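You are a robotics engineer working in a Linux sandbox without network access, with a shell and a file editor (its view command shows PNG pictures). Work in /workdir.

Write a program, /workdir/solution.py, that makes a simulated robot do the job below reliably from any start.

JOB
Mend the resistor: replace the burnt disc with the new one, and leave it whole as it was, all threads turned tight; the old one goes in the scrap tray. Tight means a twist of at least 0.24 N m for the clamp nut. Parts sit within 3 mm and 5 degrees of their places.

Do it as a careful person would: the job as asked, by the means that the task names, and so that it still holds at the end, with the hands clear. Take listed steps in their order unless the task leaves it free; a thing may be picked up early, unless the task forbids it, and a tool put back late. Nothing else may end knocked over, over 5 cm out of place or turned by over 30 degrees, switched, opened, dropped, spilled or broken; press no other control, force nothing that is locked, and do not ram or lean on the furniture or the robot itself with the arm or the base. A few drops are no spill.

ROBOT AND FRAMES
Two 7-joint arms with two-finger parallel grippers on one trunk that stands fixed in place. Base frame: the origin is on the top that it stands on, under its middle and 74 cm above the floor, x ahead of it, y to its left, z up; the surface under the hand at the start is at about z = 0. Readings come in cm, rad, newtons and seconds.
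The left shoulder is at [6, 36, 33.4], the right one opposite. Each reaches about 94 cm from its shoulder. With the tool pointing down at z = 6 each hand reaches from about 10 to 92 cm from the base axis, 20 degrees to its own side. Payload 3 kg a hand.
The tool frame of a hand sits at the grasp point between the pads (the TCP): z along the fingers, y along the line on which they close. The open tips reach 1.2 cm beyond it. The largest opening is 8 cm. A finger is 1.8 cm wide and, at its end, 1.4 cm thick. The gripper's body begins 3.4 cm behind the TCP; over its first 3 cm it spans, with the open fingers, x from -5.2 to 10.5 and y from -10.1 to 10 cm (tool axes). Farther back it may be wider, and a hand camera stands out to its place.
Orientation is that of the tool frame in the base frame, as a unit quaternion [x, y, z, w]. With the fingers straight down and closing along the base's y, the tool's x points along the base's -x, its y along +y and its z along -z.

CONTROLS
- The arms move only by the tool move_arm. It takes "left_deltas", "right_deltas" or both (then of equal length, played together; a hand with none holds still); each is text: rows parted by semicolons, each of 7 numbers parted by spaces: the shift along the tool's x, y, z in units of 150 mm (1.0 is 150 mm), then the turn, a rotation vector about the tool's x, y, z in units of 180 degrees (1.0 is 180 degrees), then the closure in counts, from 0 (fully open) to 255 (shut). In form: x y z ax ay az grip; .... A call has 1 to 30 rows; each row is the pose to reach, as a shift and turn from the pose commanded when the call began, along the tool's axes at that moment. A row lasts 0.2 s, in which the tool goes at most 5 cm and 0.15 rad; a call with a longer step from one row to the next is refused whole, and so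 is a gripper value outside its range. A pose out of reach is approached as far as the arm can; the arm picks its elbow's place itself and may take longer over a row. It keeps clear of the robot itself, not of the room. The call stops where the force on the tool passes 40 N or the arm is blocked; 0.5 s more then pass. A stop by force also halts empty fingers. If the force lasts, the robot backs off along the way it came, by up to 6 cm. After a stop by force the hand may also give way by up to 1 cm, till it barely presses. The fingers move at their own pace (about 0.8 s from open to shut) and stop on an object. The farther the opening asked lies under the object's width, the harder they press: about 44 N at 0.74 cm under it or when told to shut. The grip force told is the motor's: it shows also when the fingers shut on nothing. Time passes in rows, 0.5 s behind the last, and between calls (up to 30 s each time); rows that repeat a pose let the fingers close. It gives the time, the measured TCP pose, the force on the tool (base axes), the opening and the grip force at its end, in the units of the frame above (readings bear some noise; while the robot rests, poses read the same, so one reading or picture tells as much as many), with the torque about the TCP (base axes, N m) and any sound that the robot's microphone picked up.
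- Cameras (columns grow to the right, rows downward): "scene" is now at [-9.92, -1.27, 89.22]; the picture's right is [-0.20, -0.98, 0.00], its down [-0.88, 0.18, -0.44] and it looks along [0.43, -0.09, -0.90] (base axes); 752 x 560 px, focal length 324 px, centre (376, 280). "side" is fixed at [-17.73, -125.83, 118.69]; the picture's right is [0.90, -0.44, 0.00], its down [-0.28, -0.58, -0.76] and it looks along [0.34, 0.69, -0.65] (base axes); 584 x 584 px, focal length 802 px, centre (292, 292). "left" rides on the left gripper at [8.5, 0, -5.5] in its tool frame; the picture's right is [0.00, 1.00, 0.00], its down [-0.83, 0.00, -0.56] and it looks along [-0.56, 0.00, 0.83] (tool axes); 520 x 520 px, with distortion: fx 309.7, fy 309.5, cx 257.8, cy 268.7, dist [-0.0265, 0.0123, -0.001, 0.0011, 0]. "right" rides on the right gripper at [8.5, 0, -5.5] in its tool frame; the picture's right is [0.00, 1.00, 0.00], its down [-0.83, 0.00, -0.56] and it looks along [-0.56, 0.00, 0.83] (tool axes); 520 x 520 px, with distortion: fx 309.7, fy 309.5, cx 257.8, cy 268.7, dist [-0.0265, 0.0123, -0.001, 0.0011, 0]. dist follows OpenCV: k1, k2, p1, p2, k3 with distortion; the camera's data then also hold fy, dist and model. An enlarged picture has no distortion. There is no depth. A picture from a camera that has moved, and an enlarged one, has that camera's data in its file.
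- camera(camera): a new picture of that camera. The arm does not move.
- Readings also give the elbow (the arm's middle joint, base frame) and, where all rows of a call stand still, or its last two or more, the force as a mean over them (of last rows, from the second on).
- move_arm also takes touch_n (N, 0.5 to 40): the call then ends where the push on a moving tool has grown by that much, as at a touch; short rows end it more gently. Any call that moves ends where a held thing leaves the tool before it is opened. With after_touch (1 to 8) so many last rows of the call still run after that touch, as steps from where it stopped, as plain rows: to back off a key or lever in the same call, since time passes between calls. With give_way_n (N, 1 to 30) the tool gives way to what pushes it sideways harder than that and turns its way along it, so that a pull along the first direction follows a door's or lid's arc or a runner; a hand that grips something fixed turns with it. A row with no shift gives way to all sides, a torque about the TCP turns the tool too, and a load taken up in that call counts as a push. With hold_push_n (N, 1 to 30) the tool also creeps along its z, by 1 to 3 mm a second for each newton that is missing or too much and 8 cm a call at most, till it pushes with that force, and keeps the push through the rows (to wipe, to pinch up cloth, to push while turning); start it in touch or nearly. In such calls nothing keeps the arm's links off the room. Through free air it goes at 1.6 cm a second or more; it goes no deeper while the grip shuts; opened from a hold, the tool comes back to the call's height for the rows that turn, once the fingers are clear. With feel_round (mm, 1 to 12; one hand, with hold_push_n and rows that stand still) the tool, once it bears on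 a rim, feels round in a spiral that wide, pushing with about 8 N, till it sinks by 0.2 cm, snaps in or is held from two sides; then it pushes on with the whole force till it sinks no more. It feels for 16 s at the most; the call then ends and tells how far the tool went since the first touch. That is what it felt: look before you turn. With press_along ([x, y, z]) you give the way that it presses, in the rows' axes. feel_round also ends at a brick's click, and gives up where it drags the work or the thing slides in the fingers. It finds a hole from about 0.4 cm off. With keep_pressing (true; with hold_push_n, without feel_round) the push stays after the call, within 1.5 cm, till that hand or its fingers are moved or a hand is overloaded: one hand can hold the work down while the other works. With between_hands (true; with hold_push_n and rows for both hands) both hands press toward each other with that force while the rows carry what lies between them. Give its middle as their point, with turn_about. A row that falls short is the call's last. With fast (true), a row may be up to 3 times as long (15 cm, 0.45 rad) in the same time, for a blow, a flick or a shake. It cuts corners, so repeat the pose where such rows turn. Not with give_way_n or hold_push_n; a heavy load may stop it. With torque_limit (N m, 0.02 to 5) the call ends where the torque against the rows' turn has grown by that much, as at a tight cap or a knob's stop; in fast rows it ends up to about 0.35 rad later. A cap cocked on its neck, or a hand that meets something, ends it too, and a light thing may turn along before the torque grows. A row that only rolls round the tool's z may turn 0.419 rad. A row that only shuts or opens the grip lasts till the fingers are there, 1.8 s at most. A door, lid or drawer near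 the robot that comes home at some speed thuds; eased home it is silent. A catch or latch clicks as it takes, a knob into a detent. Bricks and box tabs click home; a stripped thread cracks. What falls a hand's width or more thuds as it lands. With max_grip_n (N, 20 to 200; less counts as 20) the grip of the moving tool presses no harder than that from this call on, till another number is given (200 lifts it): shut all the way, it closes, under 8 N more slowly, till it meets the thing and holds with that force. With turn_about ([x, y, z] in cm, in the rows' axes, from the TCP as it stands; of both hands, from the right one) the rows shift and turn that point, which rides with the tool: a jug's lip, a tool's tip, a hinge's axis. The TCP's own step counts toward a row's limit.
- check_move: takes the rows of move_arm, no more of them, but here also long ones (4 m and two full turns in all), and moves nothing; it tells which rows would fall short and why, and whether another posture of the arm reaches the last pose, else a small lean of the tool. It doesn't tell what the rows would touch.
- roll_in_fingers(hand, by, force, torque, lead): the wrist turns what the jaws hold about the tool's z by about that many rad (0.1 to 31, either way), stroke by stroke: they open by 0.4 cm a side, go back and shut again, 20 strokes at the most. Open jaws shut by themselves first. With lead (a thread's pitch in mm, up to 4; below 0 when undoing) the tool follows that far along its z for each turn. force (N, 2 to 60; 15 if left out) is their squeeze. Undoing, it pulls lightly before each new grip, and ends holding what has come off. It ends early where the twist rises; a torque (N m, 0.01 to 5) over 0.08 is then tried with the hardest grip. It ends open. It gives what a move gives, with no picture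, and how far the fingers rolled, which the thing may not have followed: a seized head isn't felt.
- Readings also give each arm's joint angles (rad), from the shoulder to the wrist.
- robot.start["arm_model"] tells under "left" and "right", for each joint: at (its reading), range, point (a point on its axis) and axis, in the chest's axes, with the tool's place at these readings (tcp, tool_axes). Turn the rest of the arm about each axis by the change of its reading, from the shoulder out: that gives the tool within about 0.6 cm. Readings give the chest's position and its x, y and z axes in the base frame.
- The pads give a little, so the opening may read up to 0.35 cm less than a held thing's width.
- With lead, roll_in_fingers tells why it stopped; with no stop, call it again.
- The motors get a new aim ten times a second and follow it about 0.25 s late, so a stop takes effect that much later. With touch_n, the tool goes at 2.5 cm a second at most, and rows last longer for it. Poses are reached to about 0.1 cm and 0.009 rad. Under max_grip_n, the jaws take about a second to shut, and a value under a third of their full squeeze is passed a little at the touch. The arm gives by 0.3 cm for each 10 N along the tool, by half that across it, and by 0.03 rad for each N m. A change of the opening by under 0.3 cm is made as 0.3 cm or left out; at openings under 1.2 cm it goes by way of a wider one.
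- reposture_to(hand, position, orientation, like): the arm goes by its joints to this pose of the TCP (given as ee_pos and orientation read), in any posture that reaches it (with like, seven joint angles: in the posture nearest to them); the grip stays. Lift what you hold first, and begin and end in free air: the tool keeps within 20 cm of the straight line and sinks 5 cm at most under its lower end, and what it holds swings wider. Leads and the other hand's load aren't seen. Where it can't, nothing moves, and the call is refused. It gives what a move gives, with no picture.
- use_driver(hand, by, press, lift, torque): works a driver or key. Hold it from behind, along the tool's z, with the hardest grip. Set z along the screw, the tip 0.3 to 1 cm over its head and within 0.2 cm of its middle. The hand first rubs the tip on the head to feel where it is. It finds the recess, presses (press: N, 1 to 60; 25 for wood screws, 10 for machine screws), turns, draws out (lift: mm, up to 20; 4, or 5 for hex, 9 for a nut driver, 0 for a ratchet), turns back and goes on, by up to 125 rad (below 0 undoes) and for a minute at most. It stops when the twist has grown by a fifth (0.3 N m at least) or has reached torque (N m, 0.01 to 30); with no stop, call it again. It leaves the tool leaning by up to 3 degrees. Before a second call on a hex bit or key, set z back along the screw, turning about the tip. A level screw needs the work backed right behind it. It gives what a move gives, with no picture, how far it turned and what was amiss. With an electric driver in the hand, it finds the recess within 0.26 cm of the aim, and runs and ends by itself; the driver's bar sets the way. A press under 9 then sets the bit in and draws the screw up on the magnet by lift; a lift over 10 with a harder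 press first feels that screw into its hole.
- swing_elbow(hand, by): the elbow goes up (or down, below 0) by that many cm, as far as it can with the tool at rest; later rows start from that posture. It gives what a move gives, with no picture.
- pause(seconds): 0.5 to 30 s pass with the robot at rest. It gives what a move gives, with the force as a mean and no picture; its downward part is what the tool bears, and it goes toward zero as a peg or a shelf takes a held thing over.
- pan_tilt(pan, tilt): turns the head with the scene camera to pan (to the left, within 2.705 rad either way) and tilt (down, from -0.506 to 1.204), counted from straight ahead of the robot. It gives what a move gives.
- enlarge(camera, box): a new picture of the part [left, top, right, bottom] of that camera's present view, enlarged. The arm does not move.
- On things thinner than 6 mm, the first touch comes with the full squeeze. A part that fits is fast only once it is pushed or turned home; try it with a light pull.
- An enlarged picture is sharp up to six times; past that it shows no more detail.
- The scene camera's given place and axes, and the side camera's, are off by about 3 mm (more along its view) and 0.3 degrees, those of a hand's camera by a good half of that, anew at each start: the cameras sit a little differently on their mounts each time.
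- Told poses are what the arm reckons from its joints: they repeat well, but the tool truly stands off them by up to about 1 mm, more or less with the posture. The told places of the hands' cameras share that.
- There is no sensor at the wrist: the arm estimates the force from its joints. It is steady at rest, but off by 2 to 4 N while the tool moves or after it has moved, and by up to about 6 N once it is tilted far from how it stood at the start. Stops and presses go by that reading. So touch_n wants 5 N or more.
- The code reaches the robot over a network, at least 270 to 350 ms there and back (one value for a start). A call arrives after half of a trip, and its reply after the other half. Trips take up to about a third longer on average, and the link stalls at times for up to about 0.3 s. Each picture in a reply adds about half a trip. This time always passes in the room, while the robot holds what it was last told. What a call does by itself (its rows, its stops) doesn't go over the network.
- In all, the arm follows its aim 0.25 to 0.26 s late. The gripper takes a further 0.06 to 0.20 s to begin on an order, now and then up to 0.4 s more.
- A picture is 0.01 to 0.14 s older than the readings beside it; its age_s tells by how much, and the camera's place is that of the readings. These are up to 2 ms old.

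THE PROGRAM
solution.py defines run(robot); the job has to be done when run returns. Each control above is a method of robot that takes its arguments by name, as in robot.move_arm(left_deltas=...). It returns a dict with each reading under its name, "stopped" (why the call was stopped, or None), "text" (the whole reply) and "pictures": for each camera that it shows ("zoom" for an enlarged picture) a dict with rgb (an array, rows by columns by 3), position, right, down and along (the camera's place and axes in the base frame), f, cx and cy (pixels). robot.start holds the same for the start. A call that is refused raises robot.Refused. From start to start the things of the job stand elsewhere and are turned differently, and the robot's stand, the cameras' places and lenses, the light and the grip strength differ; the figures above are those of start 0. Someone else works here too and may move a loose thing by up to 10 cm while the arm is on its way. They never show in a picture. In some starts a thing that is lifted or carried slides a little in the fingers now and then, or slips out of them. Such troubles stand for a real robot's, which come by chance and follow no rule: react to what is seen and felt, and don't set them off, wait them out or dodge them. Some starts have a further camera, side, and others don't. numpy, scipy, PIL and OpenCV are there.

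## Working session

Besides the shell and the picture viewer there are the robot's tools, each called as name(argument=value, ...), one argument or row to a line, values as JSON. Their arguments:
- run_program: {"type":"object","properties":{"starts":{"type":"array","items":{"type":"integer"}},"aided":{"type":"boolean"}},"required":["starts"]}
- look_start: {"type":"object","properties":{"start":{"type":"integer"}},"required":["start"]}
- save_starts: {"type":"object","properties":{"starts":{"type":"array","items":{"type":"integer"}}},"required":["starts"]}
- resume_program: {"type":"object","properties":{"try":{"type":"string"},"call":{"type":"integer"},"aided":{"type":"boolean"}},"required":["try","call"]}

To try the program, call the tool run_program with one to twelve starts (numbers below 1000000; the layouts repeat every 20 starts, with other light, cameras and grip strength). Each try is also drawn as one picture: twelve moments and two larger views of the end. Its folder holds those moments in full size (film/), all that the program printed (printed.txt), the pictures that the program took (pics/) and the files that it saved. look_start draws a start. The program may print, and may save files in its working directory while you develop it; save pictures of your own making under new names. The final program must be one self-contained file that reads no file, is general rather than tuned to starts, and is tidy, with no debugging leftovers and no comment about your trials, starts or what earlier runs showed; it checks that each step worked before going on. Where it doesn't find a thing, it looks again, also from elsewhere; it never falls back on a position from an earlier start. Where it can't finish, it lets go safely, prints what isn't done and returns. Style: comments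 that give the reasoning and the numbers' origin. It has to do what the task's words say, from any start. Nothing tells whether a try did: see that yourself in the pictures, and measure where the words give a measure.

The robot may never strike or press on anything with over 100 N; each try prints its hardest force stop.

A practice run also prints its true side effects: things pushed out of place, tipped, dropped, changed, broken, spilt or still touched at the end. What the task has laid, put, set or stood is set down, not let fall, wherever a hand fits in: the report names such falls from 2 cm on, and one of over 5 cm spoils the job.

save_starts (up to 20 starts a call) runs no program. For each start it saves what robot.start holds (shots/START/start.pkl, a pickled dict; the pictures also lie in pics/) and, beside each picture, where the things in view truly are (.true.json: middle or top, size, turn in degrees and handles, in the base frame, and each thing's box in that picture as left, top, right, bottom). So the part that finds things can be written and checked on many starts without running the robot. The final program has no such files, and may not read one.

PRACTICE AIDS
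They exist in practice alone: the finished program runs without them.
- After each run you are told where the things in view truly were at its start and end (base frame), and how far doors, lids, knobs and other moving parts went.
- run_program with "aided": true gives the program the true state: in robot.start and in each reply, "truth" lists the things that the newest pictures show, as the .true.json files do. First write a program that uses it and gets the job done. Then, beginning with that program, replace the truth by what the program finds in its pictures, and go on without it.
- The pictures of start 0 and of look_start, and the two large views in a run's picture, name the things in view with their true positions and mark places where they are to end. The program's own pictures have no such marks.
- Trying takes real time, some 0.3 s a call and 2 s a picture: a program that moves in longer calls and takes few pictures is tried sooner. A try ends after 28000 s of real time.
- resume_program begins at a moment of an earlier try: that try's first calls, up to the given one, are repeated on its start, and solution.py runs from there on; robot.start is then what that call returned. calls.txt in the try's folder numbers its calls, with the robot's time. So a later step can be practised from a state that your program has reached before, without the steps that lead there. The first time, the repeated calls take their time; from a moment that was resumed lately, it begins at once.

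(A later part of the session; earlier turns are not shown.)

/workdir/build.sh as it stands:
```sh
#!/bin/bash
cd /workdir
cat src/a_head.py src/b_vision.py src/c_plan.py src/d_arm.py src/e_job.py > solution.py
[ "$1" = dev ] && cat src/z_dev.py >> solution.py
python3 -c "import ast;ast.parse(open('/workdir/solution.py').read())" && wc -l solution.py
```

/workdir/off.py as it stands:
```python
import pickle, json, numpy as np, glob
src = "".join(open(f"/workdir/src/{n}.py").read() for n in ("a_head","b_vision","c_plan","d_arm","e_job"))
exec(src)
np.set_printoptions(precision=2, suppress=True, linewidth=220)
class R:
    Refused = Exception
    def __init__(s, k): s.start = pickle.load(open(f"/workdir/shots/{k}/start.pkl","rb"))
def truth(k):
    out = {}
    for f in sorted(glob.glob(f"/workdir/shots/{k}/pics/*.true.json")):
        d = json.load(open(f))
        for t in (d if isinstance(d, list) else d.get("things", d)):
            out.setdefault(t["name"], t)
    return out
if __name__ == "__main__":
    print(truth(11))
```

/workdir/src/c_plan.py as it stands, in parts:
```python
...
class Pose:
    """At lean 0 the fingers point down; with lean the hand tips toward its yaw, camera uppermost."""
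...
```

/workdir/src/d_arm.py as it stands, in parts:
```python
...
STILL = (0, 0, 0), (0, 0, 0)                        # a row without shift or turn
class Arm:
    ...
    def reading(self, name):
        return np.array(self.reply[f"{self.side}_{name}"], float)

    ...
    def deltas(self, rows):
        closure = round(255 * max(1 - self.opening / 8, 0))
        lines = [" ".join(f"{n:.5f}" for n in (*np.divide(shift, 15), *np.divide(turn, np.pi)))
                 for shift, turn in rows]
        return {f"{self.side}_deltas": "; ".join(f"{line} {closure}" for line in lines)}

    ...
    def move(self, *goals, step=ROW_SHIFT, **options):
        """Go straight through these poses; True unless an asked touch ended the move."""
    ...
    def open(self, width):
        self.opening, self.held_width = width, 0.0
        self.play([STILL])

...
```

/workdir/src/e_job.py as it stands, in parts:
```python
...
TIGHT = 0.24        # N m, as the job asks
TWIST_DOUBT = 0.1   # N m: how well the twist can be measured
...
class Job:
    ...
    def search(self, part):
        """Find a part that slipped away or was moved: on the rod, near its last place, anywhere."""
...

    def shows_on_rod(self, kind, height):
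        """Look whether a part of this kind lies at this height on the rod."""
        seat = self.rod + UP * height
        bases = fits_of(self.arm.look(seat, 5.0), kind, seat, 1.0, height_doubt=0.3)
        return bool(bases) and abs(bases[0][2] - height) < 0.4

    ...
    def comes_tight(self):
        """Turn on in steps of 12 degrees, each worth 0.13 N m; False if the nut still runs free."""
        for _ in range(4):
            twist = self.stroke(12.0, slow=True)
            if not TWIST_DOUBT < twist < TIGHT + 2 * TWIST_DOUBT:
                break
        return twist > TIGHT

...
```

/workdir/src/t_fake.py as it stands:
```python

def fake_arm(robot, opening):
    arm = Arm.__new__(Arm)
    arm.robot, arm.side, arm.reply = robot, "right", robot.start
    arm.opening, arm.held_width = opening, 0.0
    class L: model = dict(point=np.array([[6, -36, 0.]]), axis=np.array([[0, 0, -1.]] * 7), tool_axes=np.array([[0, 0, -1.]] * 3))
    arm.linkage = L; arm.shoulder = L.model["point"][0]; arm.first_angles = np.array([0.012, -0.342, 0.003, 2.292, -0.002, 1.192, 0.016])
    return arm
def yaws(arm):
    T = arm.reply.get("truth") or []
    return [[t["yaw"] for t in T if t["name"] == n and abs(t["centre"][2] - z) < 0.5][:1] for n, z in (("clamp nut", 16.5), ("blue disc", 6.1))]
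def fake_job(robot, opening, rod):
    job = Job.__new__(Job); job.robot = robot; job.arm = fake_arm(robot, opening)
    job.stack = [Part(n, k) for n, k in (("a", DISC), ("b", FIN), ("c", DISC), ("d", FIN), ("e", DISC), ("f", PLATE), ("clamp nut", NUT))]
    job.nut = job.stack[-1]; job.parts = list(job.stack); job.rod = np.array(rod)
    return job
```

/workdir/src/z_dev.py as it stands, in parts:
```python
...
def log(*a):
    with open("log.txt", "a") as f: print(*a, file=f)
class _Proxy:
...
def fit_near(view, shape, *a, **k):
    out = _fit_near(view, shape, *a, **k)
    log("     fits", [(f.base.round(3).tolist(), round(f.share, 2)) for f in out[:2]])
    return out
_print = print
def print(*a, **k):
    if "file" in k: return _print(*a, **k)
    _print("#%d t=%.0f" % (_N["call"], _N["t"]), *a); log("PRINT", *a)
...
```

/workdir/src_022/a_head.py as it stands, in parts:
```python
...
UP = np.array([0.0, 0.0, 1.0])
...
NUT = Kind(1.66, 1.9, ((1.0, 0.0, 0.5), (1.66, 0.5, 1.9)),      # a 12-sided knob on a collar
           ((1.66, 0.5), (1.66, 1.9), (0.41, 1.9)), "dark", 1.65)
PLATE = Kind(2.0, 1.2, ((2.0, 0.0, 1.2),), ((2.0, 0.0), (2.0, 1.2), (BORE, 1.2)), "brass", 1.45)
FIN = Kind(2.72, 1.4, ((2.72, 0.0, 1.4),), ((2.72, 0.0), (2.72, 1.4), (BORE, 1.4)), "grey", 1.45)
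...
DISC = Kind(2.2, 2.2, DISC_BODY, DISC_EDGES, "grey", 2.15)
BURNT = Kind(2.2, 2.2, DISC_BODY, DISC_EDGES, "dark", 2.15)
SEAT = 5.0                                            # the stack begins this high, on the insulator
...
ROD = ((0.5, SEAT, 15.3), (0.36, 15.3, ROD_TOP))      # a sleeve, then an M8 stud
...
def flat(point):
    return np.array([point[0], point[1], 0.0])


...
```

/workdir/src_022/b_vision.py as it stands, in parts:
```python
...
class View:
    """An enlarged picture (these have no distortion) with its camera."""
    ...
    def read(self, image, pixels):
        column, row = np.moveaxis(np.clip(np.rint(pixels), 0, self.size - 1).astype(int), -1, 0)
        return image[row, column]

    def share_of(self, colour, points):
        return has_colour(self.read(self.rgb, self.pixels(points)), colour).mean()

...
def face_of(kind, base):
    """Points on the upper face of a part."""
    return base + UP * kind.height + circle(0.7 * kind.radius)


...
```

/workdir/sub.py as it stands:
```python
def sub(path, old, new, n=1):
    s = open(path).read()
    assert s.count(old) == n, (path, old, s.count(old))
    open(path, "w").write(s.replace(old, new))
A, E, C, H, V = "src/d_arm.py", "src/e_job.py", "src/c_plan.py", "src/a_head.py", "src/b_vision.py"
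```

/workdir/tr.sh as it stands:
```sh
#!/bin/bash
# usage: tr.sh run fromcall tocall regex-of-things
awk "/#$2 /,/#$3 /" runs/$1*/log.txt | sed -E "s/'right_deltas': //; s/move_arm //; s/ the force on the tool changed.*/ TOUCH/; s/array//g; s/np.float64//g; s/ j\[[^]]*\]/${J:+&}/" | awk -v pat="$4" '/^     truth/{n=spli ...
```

```bash
cd /workdir && python3 - <<'EOF'
from sub import *
sub(E, "if not TWIST_DOUBT < twist < TIGHT + 2 * TWIST_DOUBT:", "if not TWIST_DOUBT < twist < 2 * TIGHT:")
EOF
./build.sh dev
for r in runs/024_* runs/022_* runs/020_*; do echo "== $r"; awk '/^  #[0-9]+/{c=$1} /^[a-z_]+\(/{f=$1} /^     truth/{n=split(substr($0,11),a,";"); for(i=1;i<=n;i++) if (a[i] ~ /blue disc.*6\.1\]/) {split(a[i],b,"]"); split(b[2],y," "); if (last=="" || (y[1]-last)^2>3) {printf "%s %s %s | ", c, f, y[1]; last=y[1]}}} END{print ""}' $r/log.txt; done
```

```text
1358 solution.py
== runs/024_start11
#1  -90.0 | #101 close_on(upper -86.0 | #222 stroke(288.0, -88.0 | #242 stroke(140.0, -90.0 | 
== runs/024_start14
#1  -90.0 | #100 close_on(upper -99.0 | #278 pose_at_rod(clamp -106.0 | 
== runs/024_start15
#1  -90.0 | #222 stroke(288.0, -92.0 | #234 stroke(288.0, -94.0 | 
== runs/024_start16
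#1  -90.0 | #242 stroke(140.0, -88.0 | #264 pose_at_rod(clamp -90.0 | 
== runs/024_start19
#1  -90.0 | #267 pose_at_rod(clamp -101.0 | 
== runs/024_start9
#1  -90.0 | #311 pose_at_rod(clamp -94.0 | 
== runs/022_start10
#1  -90.0 | #48 close_on(clamp -88.0 | #226 stroke(288.0, -92.0 | #230 stroke(288.0, -99.0 | #238 stroke(159.5561423682961, -97.0 | #257 stroke(140.0, -95.0 | #269 pose_at_rod(clamp -99.0 | 
== runs/022_start11
#1  -90.0 | 
== runs/022_start12
#1  -90.0 | 
== runs/022_start13
#1  -90.0 | #101 close_on(upper -94.0 | 
== runs/022_start8
#1  -90.0 | #35 close_on(clamp -88.0 | #263 pose_at_rod(clamp -90.0 | 
== runs/022_start9

== runs/020_start1
#1  -90.0 | #48 close_on(clamp -88.0 | #282 tighten() -85.0 | 
== runs/020_start2
#1  -90.0 | #125 close_on(upper -93.0 | #300 tighten() -91.0 | 
== runs/020_start4
#1  -90.0 | #270 tighten() -88.0 | #275 tighten() -86.0 | 
== runs/020_start7
#1  -90.0 | #274 tighten() -93.0 | 
```

```bash
cd /workdir && for x in "024_start14 96 102" "024_start11 97 103" "022_start13 97 103" "020_start2 121 128" "024_start15 96 102"; do set -- $x; echo == $1; W=330 ./tr.sh $1 $2 $3 "fin|6.1\\\\]|burnt" 2>/dev/null | grep -v -E "fits|refine|enlarge"; done
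```

```text
== 024_start14
  #96 192.9 {'9 rows'} p[31.0, -0.46, 22.55] F[-0.1, 0.3, 1.2] Tz -0.03 w6.89  
        T; blue disc [31.0, -0.5, 6.1] -90.0 t0; cooling fin [31.0, -0.5, 7.9] -90.0 t0; cooling fin [31.0, -0.5, 11.5] -90.0 t0; burnt disc [31.0, -0.5, 9.7] -90.0 t0
measure_rod()
   rod [31.009, -0.469, 0.0]
close_on(upper fin, Pose(point=([31.01, -0.47, 12.45]), yaw=(8.851917957190778), lean=37.0))
  #98 194.6 {'1 rows'} p[31.06, -0.45, 22.55] F[-0.3, 0.5, 0.9] Tz 0.0 w6.89  
  #99 199.4 {'3 rows', 'touch_n': 6.0} p[30.98, -0.44, 12.47] F[-0.7, 0.3, 0.3] Tz -0.1 w6.89  
  #100 201.4 {'1 rows'} p[30.99, -0.43, 12.42] F[0.1, -0.1, -0.3] Tz -0.09 w5.24  
        T; blue disc [31.0, -0.4, 6.1] -99.0 t0; cooling fin [31.0, -0.4, 7.9] -100.0 t0; cooling fin [31.0, -0.5, 12.1] -93.0 t2; burnt disc [31.0, -0.4, 9.7] -98.0 t0
  #101 205.1 {'2 rows', 'touch_n': 8.0} p[30.9, -0.49, 19.22] F[0.9, -0.8, -1.0] Tz -0.35 w5.24  
        T; blue disc [31.0, -0.4, 6.1] -99.0 t0; cooling fin [31.0, -0.4, 7.9] -100.0 t0; cooling fin [30.9, -0.5, 18.9] -93.0 t2; burnt disc [31.0, -0.4, 9.7] -98.0 t0
park(upper fin)
free_spot(upper fin)
  #102 check_move {'21 rows'} every row is in reach
== 024_start11
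  #97 202.7 {'9 rows'} p[30.96, -5.41, 22.54] F[-0.1, -0.3, -0.1] Tz -0.17 w6.88  
        T; blue disc [31.0, -5.5, 6.1] -90.0 t0; cooling fin [31.0, -5.5, 7.9] -90.0 t0; cooling fin [31.0, -5.5, 11.5] -90.0 t0; burnt disc [31.0, -5.5, 9.7] -90.0 t0
measure_rod()
   rod [30.978, -5.468, 0.0]
close_on(upper fin, Pose(point=([30.98, -5.47, 12.45]), yaw=(-40.32555472085829), lean=37.0))
  #99 204.5 {'1 rows'} p[31.03, -5.55, 22.51] F[-0.9, -0.4, 0.0] Tz -0.18 w6.88  
  #100 209.5 {'3 rows', 'touch_n': 6.0} p[30.92, -5.52, 12.48] F[-1.2, 0.9, 0.2] Tz -0.06 w6.88  
  #101 211.5 {'1 rows'} p[30.97, -5.57, 12.43] F[1.4, 0.4, -0.3] Tz -0.2 w5.18  
        T; blue disc [30.9, -5.5, 6.1] -86.0 t0; cooling fin [30.9, -5.6, 7.9] -74.0 t0; cooling fin [30.8, -5.5, 11.9] -83.0 t1; burnt disc [30.8, -5.5, 9.7] -72.0 t0
  #102 215.1 {'2 rows', 'touch_n': 8.0} p[30.9, -5.48, 19.27] F[-2.2, -0.7, -1.7] Tz -0.29 w5.18  
        T; blue disc [30.9, -5.5, 6.1] -86.0 t0; cooling fin [30.9, -5.6, 7.9] -74.0 t0; cooling fin [30.8, -5.4, 18.8] -83.0 t1; burnt disc [30.8, -5.5, 9.7] -72.0 t0
park(upper fin)
free_spot(upper fin)
  #103 check_move {'21 rows'} every row is in reach
== 022_start13
  #97 193.1 {'9 rows'} p[25.85, 4.56, 22.48] F[0.9, -0.9, -1.7] Tz -0.07 w6.82  
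        T; blue disc [26.0, 4.5, 6.1] -90.0 t0; cooling fin [26.0, 4.5, 7.9] -90.0 t0; cooling fin [26.0, 4.4, 11.5] -89.0 t0; burnt disc [26.0, 4.5, 9.7] -90.0 t0
measure_rod()
   rod [25.983, 4.515, 0.0]
close_on(upper fin, Pose(point=([25.98,  4.51, 12.45]), yaw=(-27.201381339041212), lean=37.0))
  #99 194.6 {'1 rows'} p[25.96, 4.55, 22.47] F[0.7, -1.0, -1.2] Tz -0.09 w6.82  
  #100 199.5 {'3 rows', 'touch_n': 6.0} p[25.94, 4.51, 12.51] F[0.4, -1.5, -1.1] Tz 0.1 w6.82  
  #101 201.4 {'1 rows'} p[25.93, 4.5, 12.49] F[0.7, -1.6, -2.1] Tz 0.08 w5.33  
        T; blue disc [26.0, 4.5, 6.1] -94.0 t0; cooling fin [26.0, 4.5, 7.9] -105.0 t0; cooling fin [26.0, 4.5, 12.0] -91.0 t2; burnt disc [25.9, 4.5, 9.7] -87.0 t0
  #102 204.9 {'2 rows', 'touch_n': 8.0} p[26.03, 4.44, 19.23] F[-0.5, -1.4, -2.1] Tz -0.06 w5.33  
        T; blue disc [26.0, 4.5, 6.1] -94.0 t0; cooling fin [26.0, 4.5, 7.9] -105.0 t0; cooling fin [26.1, 4.4, 18.7] -91.0 t2; burnt disc [25.9, 4.5, 9.7] -87.0 t0
park(upper fin)
free_spot(upper fin)
  #103 check_move {'15 rows'} every row is in reach
== 020_start2
  #121 217.6 {'9 rows'} p[26.02, -5.36, 22.54] F[-0.7, -0.5, 0.8] Tz -0.11 w6.84  ['stops so far: 1, the hardest at 40 N']
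        T; blue disc [26.0, -5.5, 6.1] -90.0 t0; cooling fin [26.0, -5.5, 7.9] -90.0 t0; cooling fin [26.0, -5.5, 11.5] -90.0 t0; burnt disc [26.0, -5.5, 9.7] -90.0 t0
measure_rod()
   rod [25.931, -5.487, 0.0]
close_on(upper fin, Pose(point=([25.93, -5.49, 12.45]), yaw=(10.80743717027358), lean=37.0))
  #123 219.3 {'1 rows'} p[25.97, -5.58, 22.5] F[-0.8, 0.8, 1.2] Tz 0.0 w6.84  ['stops so far: 1, the hardest at 40 N']
  #124 224.3 {'3 rows', 'touch_n': 6.0} p[25.86, -5.44, 12.43] F[1.7, 0.4, 1.5] Tz -0.05 w6.84  ['stops so far: 1, the hardest at 40 N']
  #125 226.3 {'1 rows'} p[25.84, -5.53, 12.41] F[-0.5, -1.3, 0.3] Tz -0.16 w5.22 stopped in row 1 (right hand): the force on the tool passed its limit at 40 N (the readings are from after the stop); the commanded pose is now the measured one ['stops so far: 2, the hardest at 40 N']
        T; blue disc [26.0, -5.4, 6.1] -93.0 t0; cooling fin [26.0, -5.5, 7.9] -108.0 t0; cooling fin [26.0, -5.5, 12.2] -96.0 t0; burnt disc [25.9, -5.4, 9.7] -108.0 t0
PRINT Setback: the arm was stopped (stopped in row 1 (right hand): the force on the tool passed its limit at 40 N (the readings are from after the stop); the commanded pose is now the measured one).
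free_the_hand()
  #126 227.6 {'1 rows'} p[25.84, -5.52, 12.42] F[-0.4, -1.4, 0.3] Tz -0.17 w6.84  ['stops so far: 2, the hardest at 40 N']
        T; blue disc [26.0, -5.4, 6.1] -93.0 t0; cooling fin [26.0, -5.5, 7.9] -108.0 t0; cooling fin [26.0, -5.5, 11.5] -96.0 t0; burnt disc [25.9, -5.4, 9.7] -108.0 t0
survey()
go_home()
  #127 check_move {'11 rows'} every row is in reach
  #128 232.0 {'16 rows'} p[35.99, -54.03, 44.01] F[1.1, 2.3, 0.3] Tz 0.22 w6.84  ['stops so far: 2, the hardest at 40 N']
== 024_start15
  #96 192.4 {'9 rows'} p[30.98, -0.48, 22.47] F[1.7, 1.0, 2.8] Tz -0.13 w6.82  
        T; blue disc [31.0, -0.5, 6.1] -90.0 t0; cooling fin [31.0, -0.5, 7.9] -90.0 t0; cooling fin [31.0, -0.5, 11.5] -90.0 t0; burnt disc [31.0, -0.5, 9.7] -90.0 t0
measure_rod()
   rod [30.965, -0.47, 0.0]
close_on(upper fin, Pose(point=([30.96, -0.47, 12.45]), yaw=(38.908555857272496), lean=37.0))
  #98 194.0 {'1 rows'} p[30.99, -0.48, 22.46] F[2.5, 0.5, 2.7] Tz -0.13 w6.82  
  #99 198.9 {'3 rows', 'touch_n': 6.0} p[30.93, -0.44, 12.43] F[2.4, -3.2, 2.1] Tz -0.27 w6.82  
  #100 200.9 {'1 rows'} p[30.93, -0.44, 12.45] F[2.4, -2.6, 2.3] Tz -0.22 w5.26  
        T; blue disc [31.0, -0.5, 6.1] -90.0 t0; cooling fin [31.0, -0.5, 7.9] -90.0 t0; cooling fin [30.9, -0.4, 11.5] -90.0 t0; burnt disc [31.0, -0.5, 9.7] -90.0 t0
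  #101 204.4 {'2 rows', 'touch_n': 8.0} p[31.0, -0.45, 19.28] F[1.7, -1.8, 0.3] Tz -0.24 w5.26  
        T; blue disc [31.0, -0.5, 6.1] -90.0 t0; cooling fin [31.0, -0.5, 7.9] -90.0 t0; cooling fin [31.0, -0.5, 18.3] -90.0 t0; burnt disc [31.0, -0.5, 9.7] -90.0 t0
park(upper fin)
free_spot(upper fin)
  #102 check_move {'21 rows'} right hand would fall short: row 10, 11 (row 10: the arm would meet the other arm; short by 2.3 cm and 0.0 rad; another posture of the arm reaches the
```

```bash
cd /workdir && cat > src/t_pop.py <<'EOF'

def run(robot):
    robot = _Proxy(robot)
    arm = fake_arm(robot, 6.84)
    rng = np.random.default_rng(0)
    def state():
        T = arm.reply.get("truth") or []
        fins = sorted([t for t in T if t["name"] == "cooling fin" and t["centre"][2] > 5], key=lambda t: t["centre"][2])
        foot = [t for t in T if t["name"] == "blue disc" and abs(t["centre"][2] - 6.1) < .5][0]
        return np.array([fins[1]["centre"][2], fins[1]["yaw"], fins[0]["yaw"], foot["yaw"]]), np.array(foot["centre"])
    p0 = arm.pose
    def play(**o):
        arm.reply = arm.robot.move_arm(**arm.deltas([STILL]), **o)
    for variant in ("plain", "two-stage", "deeper", "max30"):
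        out = []
        for k in range(10):
            c = state()[1]
            goal = Pose(flat(c) + UP * (12.45 - (0.4 if variant == "deeper" else 0)) + np.r_[rng.normal(0, 0.05, 2), 0], p0.yaw + rng.uniform(-20, 20), 37)
            arm.move(goal)
            a = state()[0]
            if variant == "two-stage":
                arm.opening = 5.6; play()
            arm.opening = 0
            play(**({"max_grip_n": 30} if variant == "max30" else {}))
            b = state()[0]
            out.append("%s%s w%.2f" % ((b - a).round(1).tolist(), "STOP" if arm.reply["stopped"] else "", arm.reading("gripper_width")))
            arm.opening = 6.84; play()
        _print(variant, " | ".join(out))
EOF
cat src/a_head.py src/b_vision.py src/c_plan.py src/d_arm.py src/e_job.py src/z_dev.py src/t_fake.py src/t_pop.py > solution.py
```

```text
(no output)
```

resume_program(
  try="024_start14",
  call=99,
  aided=true,
)

```text
start 14: the program ran to its end; ended at 398 s after 130 calls; force stops 1, the hardest at 40 N; side effects: none; picture: runs/028_start14/film.png
truly, at the start (base frame, cm): blue disc middle [31.0, -0.5, 6.1], turned -90.0 degrees; cooling fin middle [31.0, -0.5, 7.9], turned -90.0 degrees; new disc middle [22.6, 25.6, 1.5], turned 32.0 degrees; cooling fin middle [31.0, -0.5, 11.5], turned -90.0 degrees; blue disc middle [31.0, -0.5, 13.3], turned -90.0 degrees; brass pressure plate middle [31.0, -0.5, 15.0], turned -90.0 degrees; clamp nut middle [31.0, -0.5, 16.5], turned -90.0 degrees; burnt disc middle [31.0, -0.5, 9.7], turned -90.0 degrees; pulse scrap top [33.0, -29.5, 0.4], turned -90.0 degrees; leaflet middle [54.6, -0.1, 13.3], turned -78.0 degrees
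truly, at the end (base frame, cm): blue disc middle [31.0, -0.5, 6.1], turned -96.0 degrees; cooling fin middle [30.9, -0.5, 7.9], turned -100.0 degrees; new disc middle [22.6, 25.6, 1.5], turned 32.0 degrees; cooling fin middle [31.0, -0.5, 11.5], turned -96.0 degrees; blue disc middle [18.9, 11.5, 1.1], turned -90.0 degrees; brass pressure plate middle [40.0, -12.5, 0.6], turned 152.0 degrees; clamp nut middle [19.1, 2.5, 1.0], turned -51.0 degrees; burnt disc middle [31.0, -0.5, 9.7], turned -97.0 degrees; pulse scrap top [33.0, -29.5, 0.4], turned -90.0 degrees; resistor foot middle [31.0, -0.5, 8.5], turned -90.0 degrees; leaflet middle [54.6, -0.1, 13.3], turned -78.0 degrees; spares dish middle [22.6, 25.6, 0.8], turned -58.0 degrees; scrap tray middle [33.0, -29.5, 1.5], turned -90.0 degrees
plain [0.0, 0.0, 0.0, 0.0] w5.24 | [0.0, 1.0, 0.0, 0.0] w5.29 | [0.0, 0.0, 0.0, 0.0] w5.24 | [0.0, 0.0, 0.0, 0.0] w5.21 | [0.0, 1.0, 0.0, 0.0] w5.18 | [0.6, -8.0, -7.0, -6.0] w5.21 | [0.0, 0.0, 0.0, 0.0] w5.29 | [0.0, 0.0, 0.0, 0.0] w5.24 | [0.0, 0.0, 0.0, 0.0] w5.29 | [0.0, 0.0, 0.0, 0.0] w5.24
two-stage [0.0, 0.0, 0.0, 0.0] w5.32 | [0.0, 0.0, 0.0, 0.0] w5.26 | [0.0, 0.0, 0.0, 0.0] w5.32 | [0.0, 0.0, 0.0, 0.0] w5.26 | [0.0, 0.0, 0.0, 0.0] w5.24 | [0.0, 0.0, 0.0, 0.0] w5.24 | [0.5, -1.0, -3.0, 0.0]STOP w5.32 | [0.0, 0.0, 0.0, 0.0] w5.32 | [0.0, 0.0, 0.0, 0.0] w5.18 | [0.0, 0.0, 0.0, 0.0] w5.32
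deeper [0.0, 0.0, 0.0, 0.0] w5.35 | [0.0, 0.0, 0.0, 0.0] w5.29 | [0.0, 0.0, 0.0, 0.0] w5.24 | [0.0, 0.0, 0.0, 0.0] w5.32 | [0.0, 1.0, 0.0, 0.0] w5.18 | [0.0, 0.0, 0.0, 0.0] w5.32 | [0.0, 0.0, 0.0, 0.0] w5.32 | [0.0, 0.0, 0.0, 0.0] w5.32 | [0.0, 0.0, 0.0, 0.0] w5.29 | [0.0, 0.0, 0.0, 0.0] w5.29
max30 [0.0, 0.0, 0.0, 0.0] w5.32 | [0.0, 0.0, 0.0, 0.0] w5.32 | [0.0, 0.0, 0.0, 0.0] w5.35 | [0.0, -1.0, 0.0, 0.0] w5.32 | [0.0, 0.0, 0.0, 0.0] w5.29 | [0.0, 0.0, 0.0, 0.0] w5.35 | [0.0, 1.0, 0.0, 0.0] w5.24 | [0.0, 0.0, 0.0, 0.0] w5.32 | [0.0, -1.0, 0.0, 0.0] w5.32 | [0.0, 1.0, 0.0, 0.0] w5.35
```

```bash
cd /workdir && python3 - <<'EOF'
s=open('src/t_pop.py').read()
s=s.replace('("plain", "two-stage", "deeper", "max30")','("deeper", "plain", "max30")').replace("range(10)","range(30)").replace("default_rng(0)","default_rng(1)").replace("rng.normal(0, 0.05, 2)","rng.normal(0, 0.07, 2)")
s=s.replace('''out.append("%s%s w%.2f" % ((b - a).round(1).tolist(), "STOP" if arm.reply["stopped"] else "", arm.reading("gripper_width")))''','''out.append("%s%s w%.2f" % ((b - a).round(1).tolist(), "STOP" if arm.reply["stopped"] else "", arm.reading("gripper_width")) if abs(b - a)[0] > 0.15 or abs(b-a)[2] > 1.5 else ".")''')
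open('src/t_pop.py','w').write(s)
EOF
cat src/a_head.py src/b_vision.py src/c_plan.py src/d_arm.py src/e_job.py src/z_dev.py src/t_fake.py src/t_pop.py > solution.py
```

```text
(no output)
```

resume_program(
  try="024_start14",
  call=99,
  aided=true,
)

```text
start 14: the program ran to its end; ended at 609 s after 270 calls; force stops 0; side effects: none; picture: runs/029_start14/film.png
truly, at the start (base frame, cm): blue disc middle [31.0, -0.5, 6.1], turned -90.0 degrees; cooling fin middle [31.0, -0.5, 7.9], turned -90.0 degrees; new disc middle [22.6, 25.6, 1.5], turned 32.0 degrees; cooling fin middle [31.0, -0.5, 11.5], turned -90.0 degrees; blue disc middle [31.0, -0.5, 13.3], turned -90.0 degrees; brass pressure plate middle [31.0, -0.5, 15.0], turned -90.0 degrees; clamp nut middle [31.0, -0.5, 16.5], turned -90.0 degrees; burnt disc middle [31.0, -0.5, 9.7], turned -90.0 degrees; pulse scrap top [33.0, -29.5, 0.4], turned -90.0 degrees; leaflet middle [54.6, -0.1, 13.3], turned -78.0 degrees
truly, at the end (base frame, cm): blue disc middle [31.0, -0.6, 6.1], turned -90.0 degrees; cooling fin middle [31.0, -0.6, 7.9], turned -90.0 degrees; new disc middle [22.6, 25.6, 1.5], turned 32.0 degrees; cooling fin middle [31.0, -0.6, 11.5], turned -84.0 degrees; blue disc middle [18.9, 11.5, 1.1], turned -90.0 degrees; brass pressure plate middle [40.0, -12.5, 0.6], turned 152.0 degrees; clamp nut middle [19.1, 2.5, 1.0], turned -51.0 degrees; burnt disc middle [31.0, -0.6, 9.7], turned -84.0 degrees; pulse scrap top [33.0, -29.5, 0.4], turned -90.0 degrees; resistor foot middle [31.0, -0.6, 8.5], turned -90.0 degrees; leaflet middle [54.6, -0.1, 13.3], turned -78.0 degrees; spares dish middle [22.6, 25.6, 0.8], turned -58.0 degrees; scrap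 tray middle [33.0, -29.5, 1.5], turned -90.0 degrees
deeper . | . | . | . | . | . | . | . | . | . | . | . | . | . | . | . | . | . | . | . | . | . | . | . | . | . | . | . | . | .
plain . | . | . | . | . | . | . | . | . | . | . | . | . | . | . | . | . | . | . | . | . | . | . | . | . | . | . | . | . | .
max30 . | . | . | . | . | . | . | . | . | . | . | . | . | . | . | . | . | . | . | . | . | . | . | . | . | . | . | . | . | .
```

```bash
cd /workdir && cat > t_top.py <<'EOF'
from off import *
import re, sys
K = {"blue disc": DISC, "new disc": DISC, "burnt disc": BURNT, "cooling fin": FIN, "brass pressure plate": PLATE, "clamp nut": NUT}
NEXT = {8.6: DISC, 10.8: FIN, 12.2: DISC, 14.4: PLATE, 15.6: NUT}
res = {}
for run in sorted(glob.glob("runs/024_*") + glob.glob("runs/022_start1*")):
    L = open(run + "/log.txt").read().split("\n")
    for a, b in zip(L, L[1:]):
        if a.startswith("measure_rod") and "enlarge" in b:
            n = int(re.search(r"#(\d+)", b).group(1))
            d = pickle.load(open(f"{run}/p{n:03d}.pkl", "rb"))
            T = [t for t in d["truth"] if t["name"] in K]
            rod = [t for t in T if abs(t["centre"][2] - 6.1) < .3]
            if not rod: continue
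            on = [t for t in T if np.linalg.norm(flat(np.array(t["centre"]) - rod[0]["centre"])) < .5 and t["centre"][2] < 17.5]
            top = max(on, key=lambda t: t["centre"][2]); kind = K[top["name"]]
            z = round(top["centre"][2] - kind.height / 2, 1)
            view = View(d["pic"]); seat = flat(top["centre"]) + UP * z
            def best(kind, seat):
                f = [f for f in fit_near(view, kind.shape, seat, 1.0, 0.3) if abs(f.base[2] - seat[2]) < 0.4]
                return (round(f[0].share, 2), round(view.share_of(kind.colour, face_of(kind, f[0].base)), 2)) if f else (0, 0)
            res.setdefault(("true", top["name"], z), []).append(best(kind, seat))
            zt = round(z + kind.height, 1)
            if zt in NEXT: res.setdefault(("false", zt), []).append(best(NEXT[zt], flat(seat) + UP * (zt + (0.75 if zt == 15.6 else 0))))
for k, v in sorted(res.items(), key=str):
    v = np.array(v); print(k, len(v), "share", np.sort(v[:, 0])[[0, 1, len(v)//2, -2, -1]], "colour", np.sort(v[:, 1])[[0, len(v)//2, -1]])
EOF
time python3 t_top.py
```

```text
('false', 10.8) 38 share [0.31 0.32 0.4  0.51 0.52] colour [0.  0.5 1. ]
('false', 12.2) 28 share [0.16 0.19 0.29 0.38 0.41] colour [0.97 1.   1.  ]
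('false', 14.4) 38 share [0.44 0.45 0.63 0.72 0.75] colour [0. 0. 0.]
('false', 15.6) 28 share [0.15 0.15 0.34 0.56 0.58] colour [0.   0.06 0.22]
('false', 8.6) 9 share [0.16 0.18 0.21 0.24 0.28] colour [0.94 1.   1.  ]
('true', 'blue disc', 12.2) 38 share [0.58 0.85 0.9  0.95 0.96] colour [0.92 1.   1.  ]
('true', 'brass pressure plate', 14.4) 28 share [0.8  0.8  0.91 0.96 0.98] colour [0.92 0.94 1.  ]
('true', 'burnt disc', 8.6) 20 share [0.71 0.74 0.92 0.94 0.95] colour [0.86 0.89 1.  ]
('true', 'clamp nut', 15.6) 10 share [0.73 0.94 0.95 0.98 1.  ] colour [1. 1. 1.]
('true', 'cooling fin', 10.8) 28 share [0.28 0.4  0.9  0.92 0.96] colour [0.97 1.   1.  ]
('true', 'cooling fin', 7.2) 9 share [0.88 0.91 0.91 0.93 0.93] colour [1. 1. 1.]
('true', 'new disc', 8.6) 18 share [0.3  0.61 0.94 0.96 0.97] colour [0.97 1.   1.  ]
real	0m16.199s
user	0m15.836s
sys	0m0.190s
```

```bash
cd /workdir && cat > t_top.py <<'EOF'
from off import *
import re, sys
K = {"blue disc": DISC, "new disc": DISC, "burnt disc": BURNT, "cooling fin": FIN, "brass pressure plate": PLATE, "clamp nut": NUT}
ALL = [DISC, FIN, DISC, FIN, DISC, PLATE, NUT]
res = {}
def shape(n, raised=0):
    drums, rings, z = list(ROD), [], SEAT
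    for k in ALL[:n]:
        if k is NUT: z += raised
        drums += [(r, z + low, z + high) for r, low, high in k.drums]
        rings += [(r, z + h) for r, h in k.rings]; z += k.height
    return drums, rings
for run in sorted(glob.glob("runs/024_*") + glob.glob("runs/022_start1*")):
    L = open(run + "/log.txt").read().split("\n")
    for a, b in zip(L, L[1:]):
        if a.startswith(("measure_rod", "shows_on")) and "enlarge" in b:
            n = int(re.search(r"#(\d+)", b).group(1))
            d = pickle.load(open(f"{run}/p{n:03d}.pkl", "rb"))
            T = [t for t in d["truth"] if t["name"] in K]
            rod = [t for t in T if abs(t["centre"][2] - 6.1) < .3]
            if not rod: continue
            held = any(t["centre"][2] > 18 for t in T)
            on = [t for t in T if np.linalg.norm(flat(np.array(t["centre"]) - rod[0]["centre"])) < .5 and t["centre"][2] < 17.5]
            top = max(on, key=lambda t: t["centre"][2])
            cnt = [6.1, 7.9, 9.7, 11.5, 13.3, 15.0, 16.5].index(min([6.1, 7.9, 9.7, 11.5, 13.3, 15.0, 16.5], key=lambda z: abs(z - top["centre"][2]))) + 1
            view = View(d["pic"]); base = flat(top["centre"])
            sh = lambda m, r=0: round(fit_near(view, shape(m, r), base + [0.3, -0.4, 0], 2.0, 0.05)[0].share, 2)
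            res.setdefault((cnt, held), []).append((sh(cnt - 1), sh(cnt), sh(cnt + 1, 0.75) if cnt < 7 else sh(7, 0.5)))
for k, v in sorted(res.items()):
    v = np.array(v); print(k, len(v), "less", np.sort(v[:, 0])[[0, len(v)//2, -1]], "true", np.sort(v[:, 1])[[0, 1, len(v)//2, -1]], "more", np.sort(v[:, 2])[[0, len(v)//2, -1]], "margins", (v[:,1]-v[:,0]).min().round(2), (v[:,1]-v[:,2]).min().round(2))
EOF
time python3 t_top.py
```

```text
(2, True) 9 less [0.15 0.21 0.22] true [0.64 0.66 0.83 1.  ] more [0.21 0.38 0.48] margins 0.42 0.31
(3, False) 29 less [0.27 0.64 0.89] true [0.68 0.68 0.85 0.99] more [0.33 0.42 0.51] margins 0.04 0.25
(3, True) 9 less [0.57 0.7  0.88] true [0.58 0.71 0.8  0.94] more [0.39 0.48 0.55] margins -0.04 0.07
(4, False) 19 less [0.09 0.17 0.27] true [0.62 0.62 0.75 0.96] more [0.24 0.43 0.5 ] margins 0.4 0.25
(4, True) 9 less [0.23 0.34 0.43] true [0.44 0.64 0.7  0.95] more [0.31 0.37 0.45] margins 0.05 0.1
(5, False) 29 less [0.33 0.46 0.8 ] true [0.55 0.55 0.85 0.97] more [0.39 0.68 0.77] margins -0.05 -0.06
(5, True) 9 less [0.37 0.59 0.78] true [0.59 0.64 0.85 0.97] more [0.42 0.66 0.71] margins 0.04 0.09
(6, False) 19 less [0.4  0.6  0.83] true [0.58 0.58 0.79 0.97] more [0.55 0.72 0.8 ] margins 0.01 -0.01
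(6, True) 9 less [0.36 0.47 0.75] true [0.58 0.65 0.81 0.94] more [0.58 0.72 0.77] margins 0.0 -0.01
(7, False) 19 less [0.34 0.43 0.88] true [0.61 0.63 0.78 0.94] more [0.49 0.65 0.82] margins -0.02 -0.01
real	0m28.661s
user	0m28.658s
sys	0m0.148s
```

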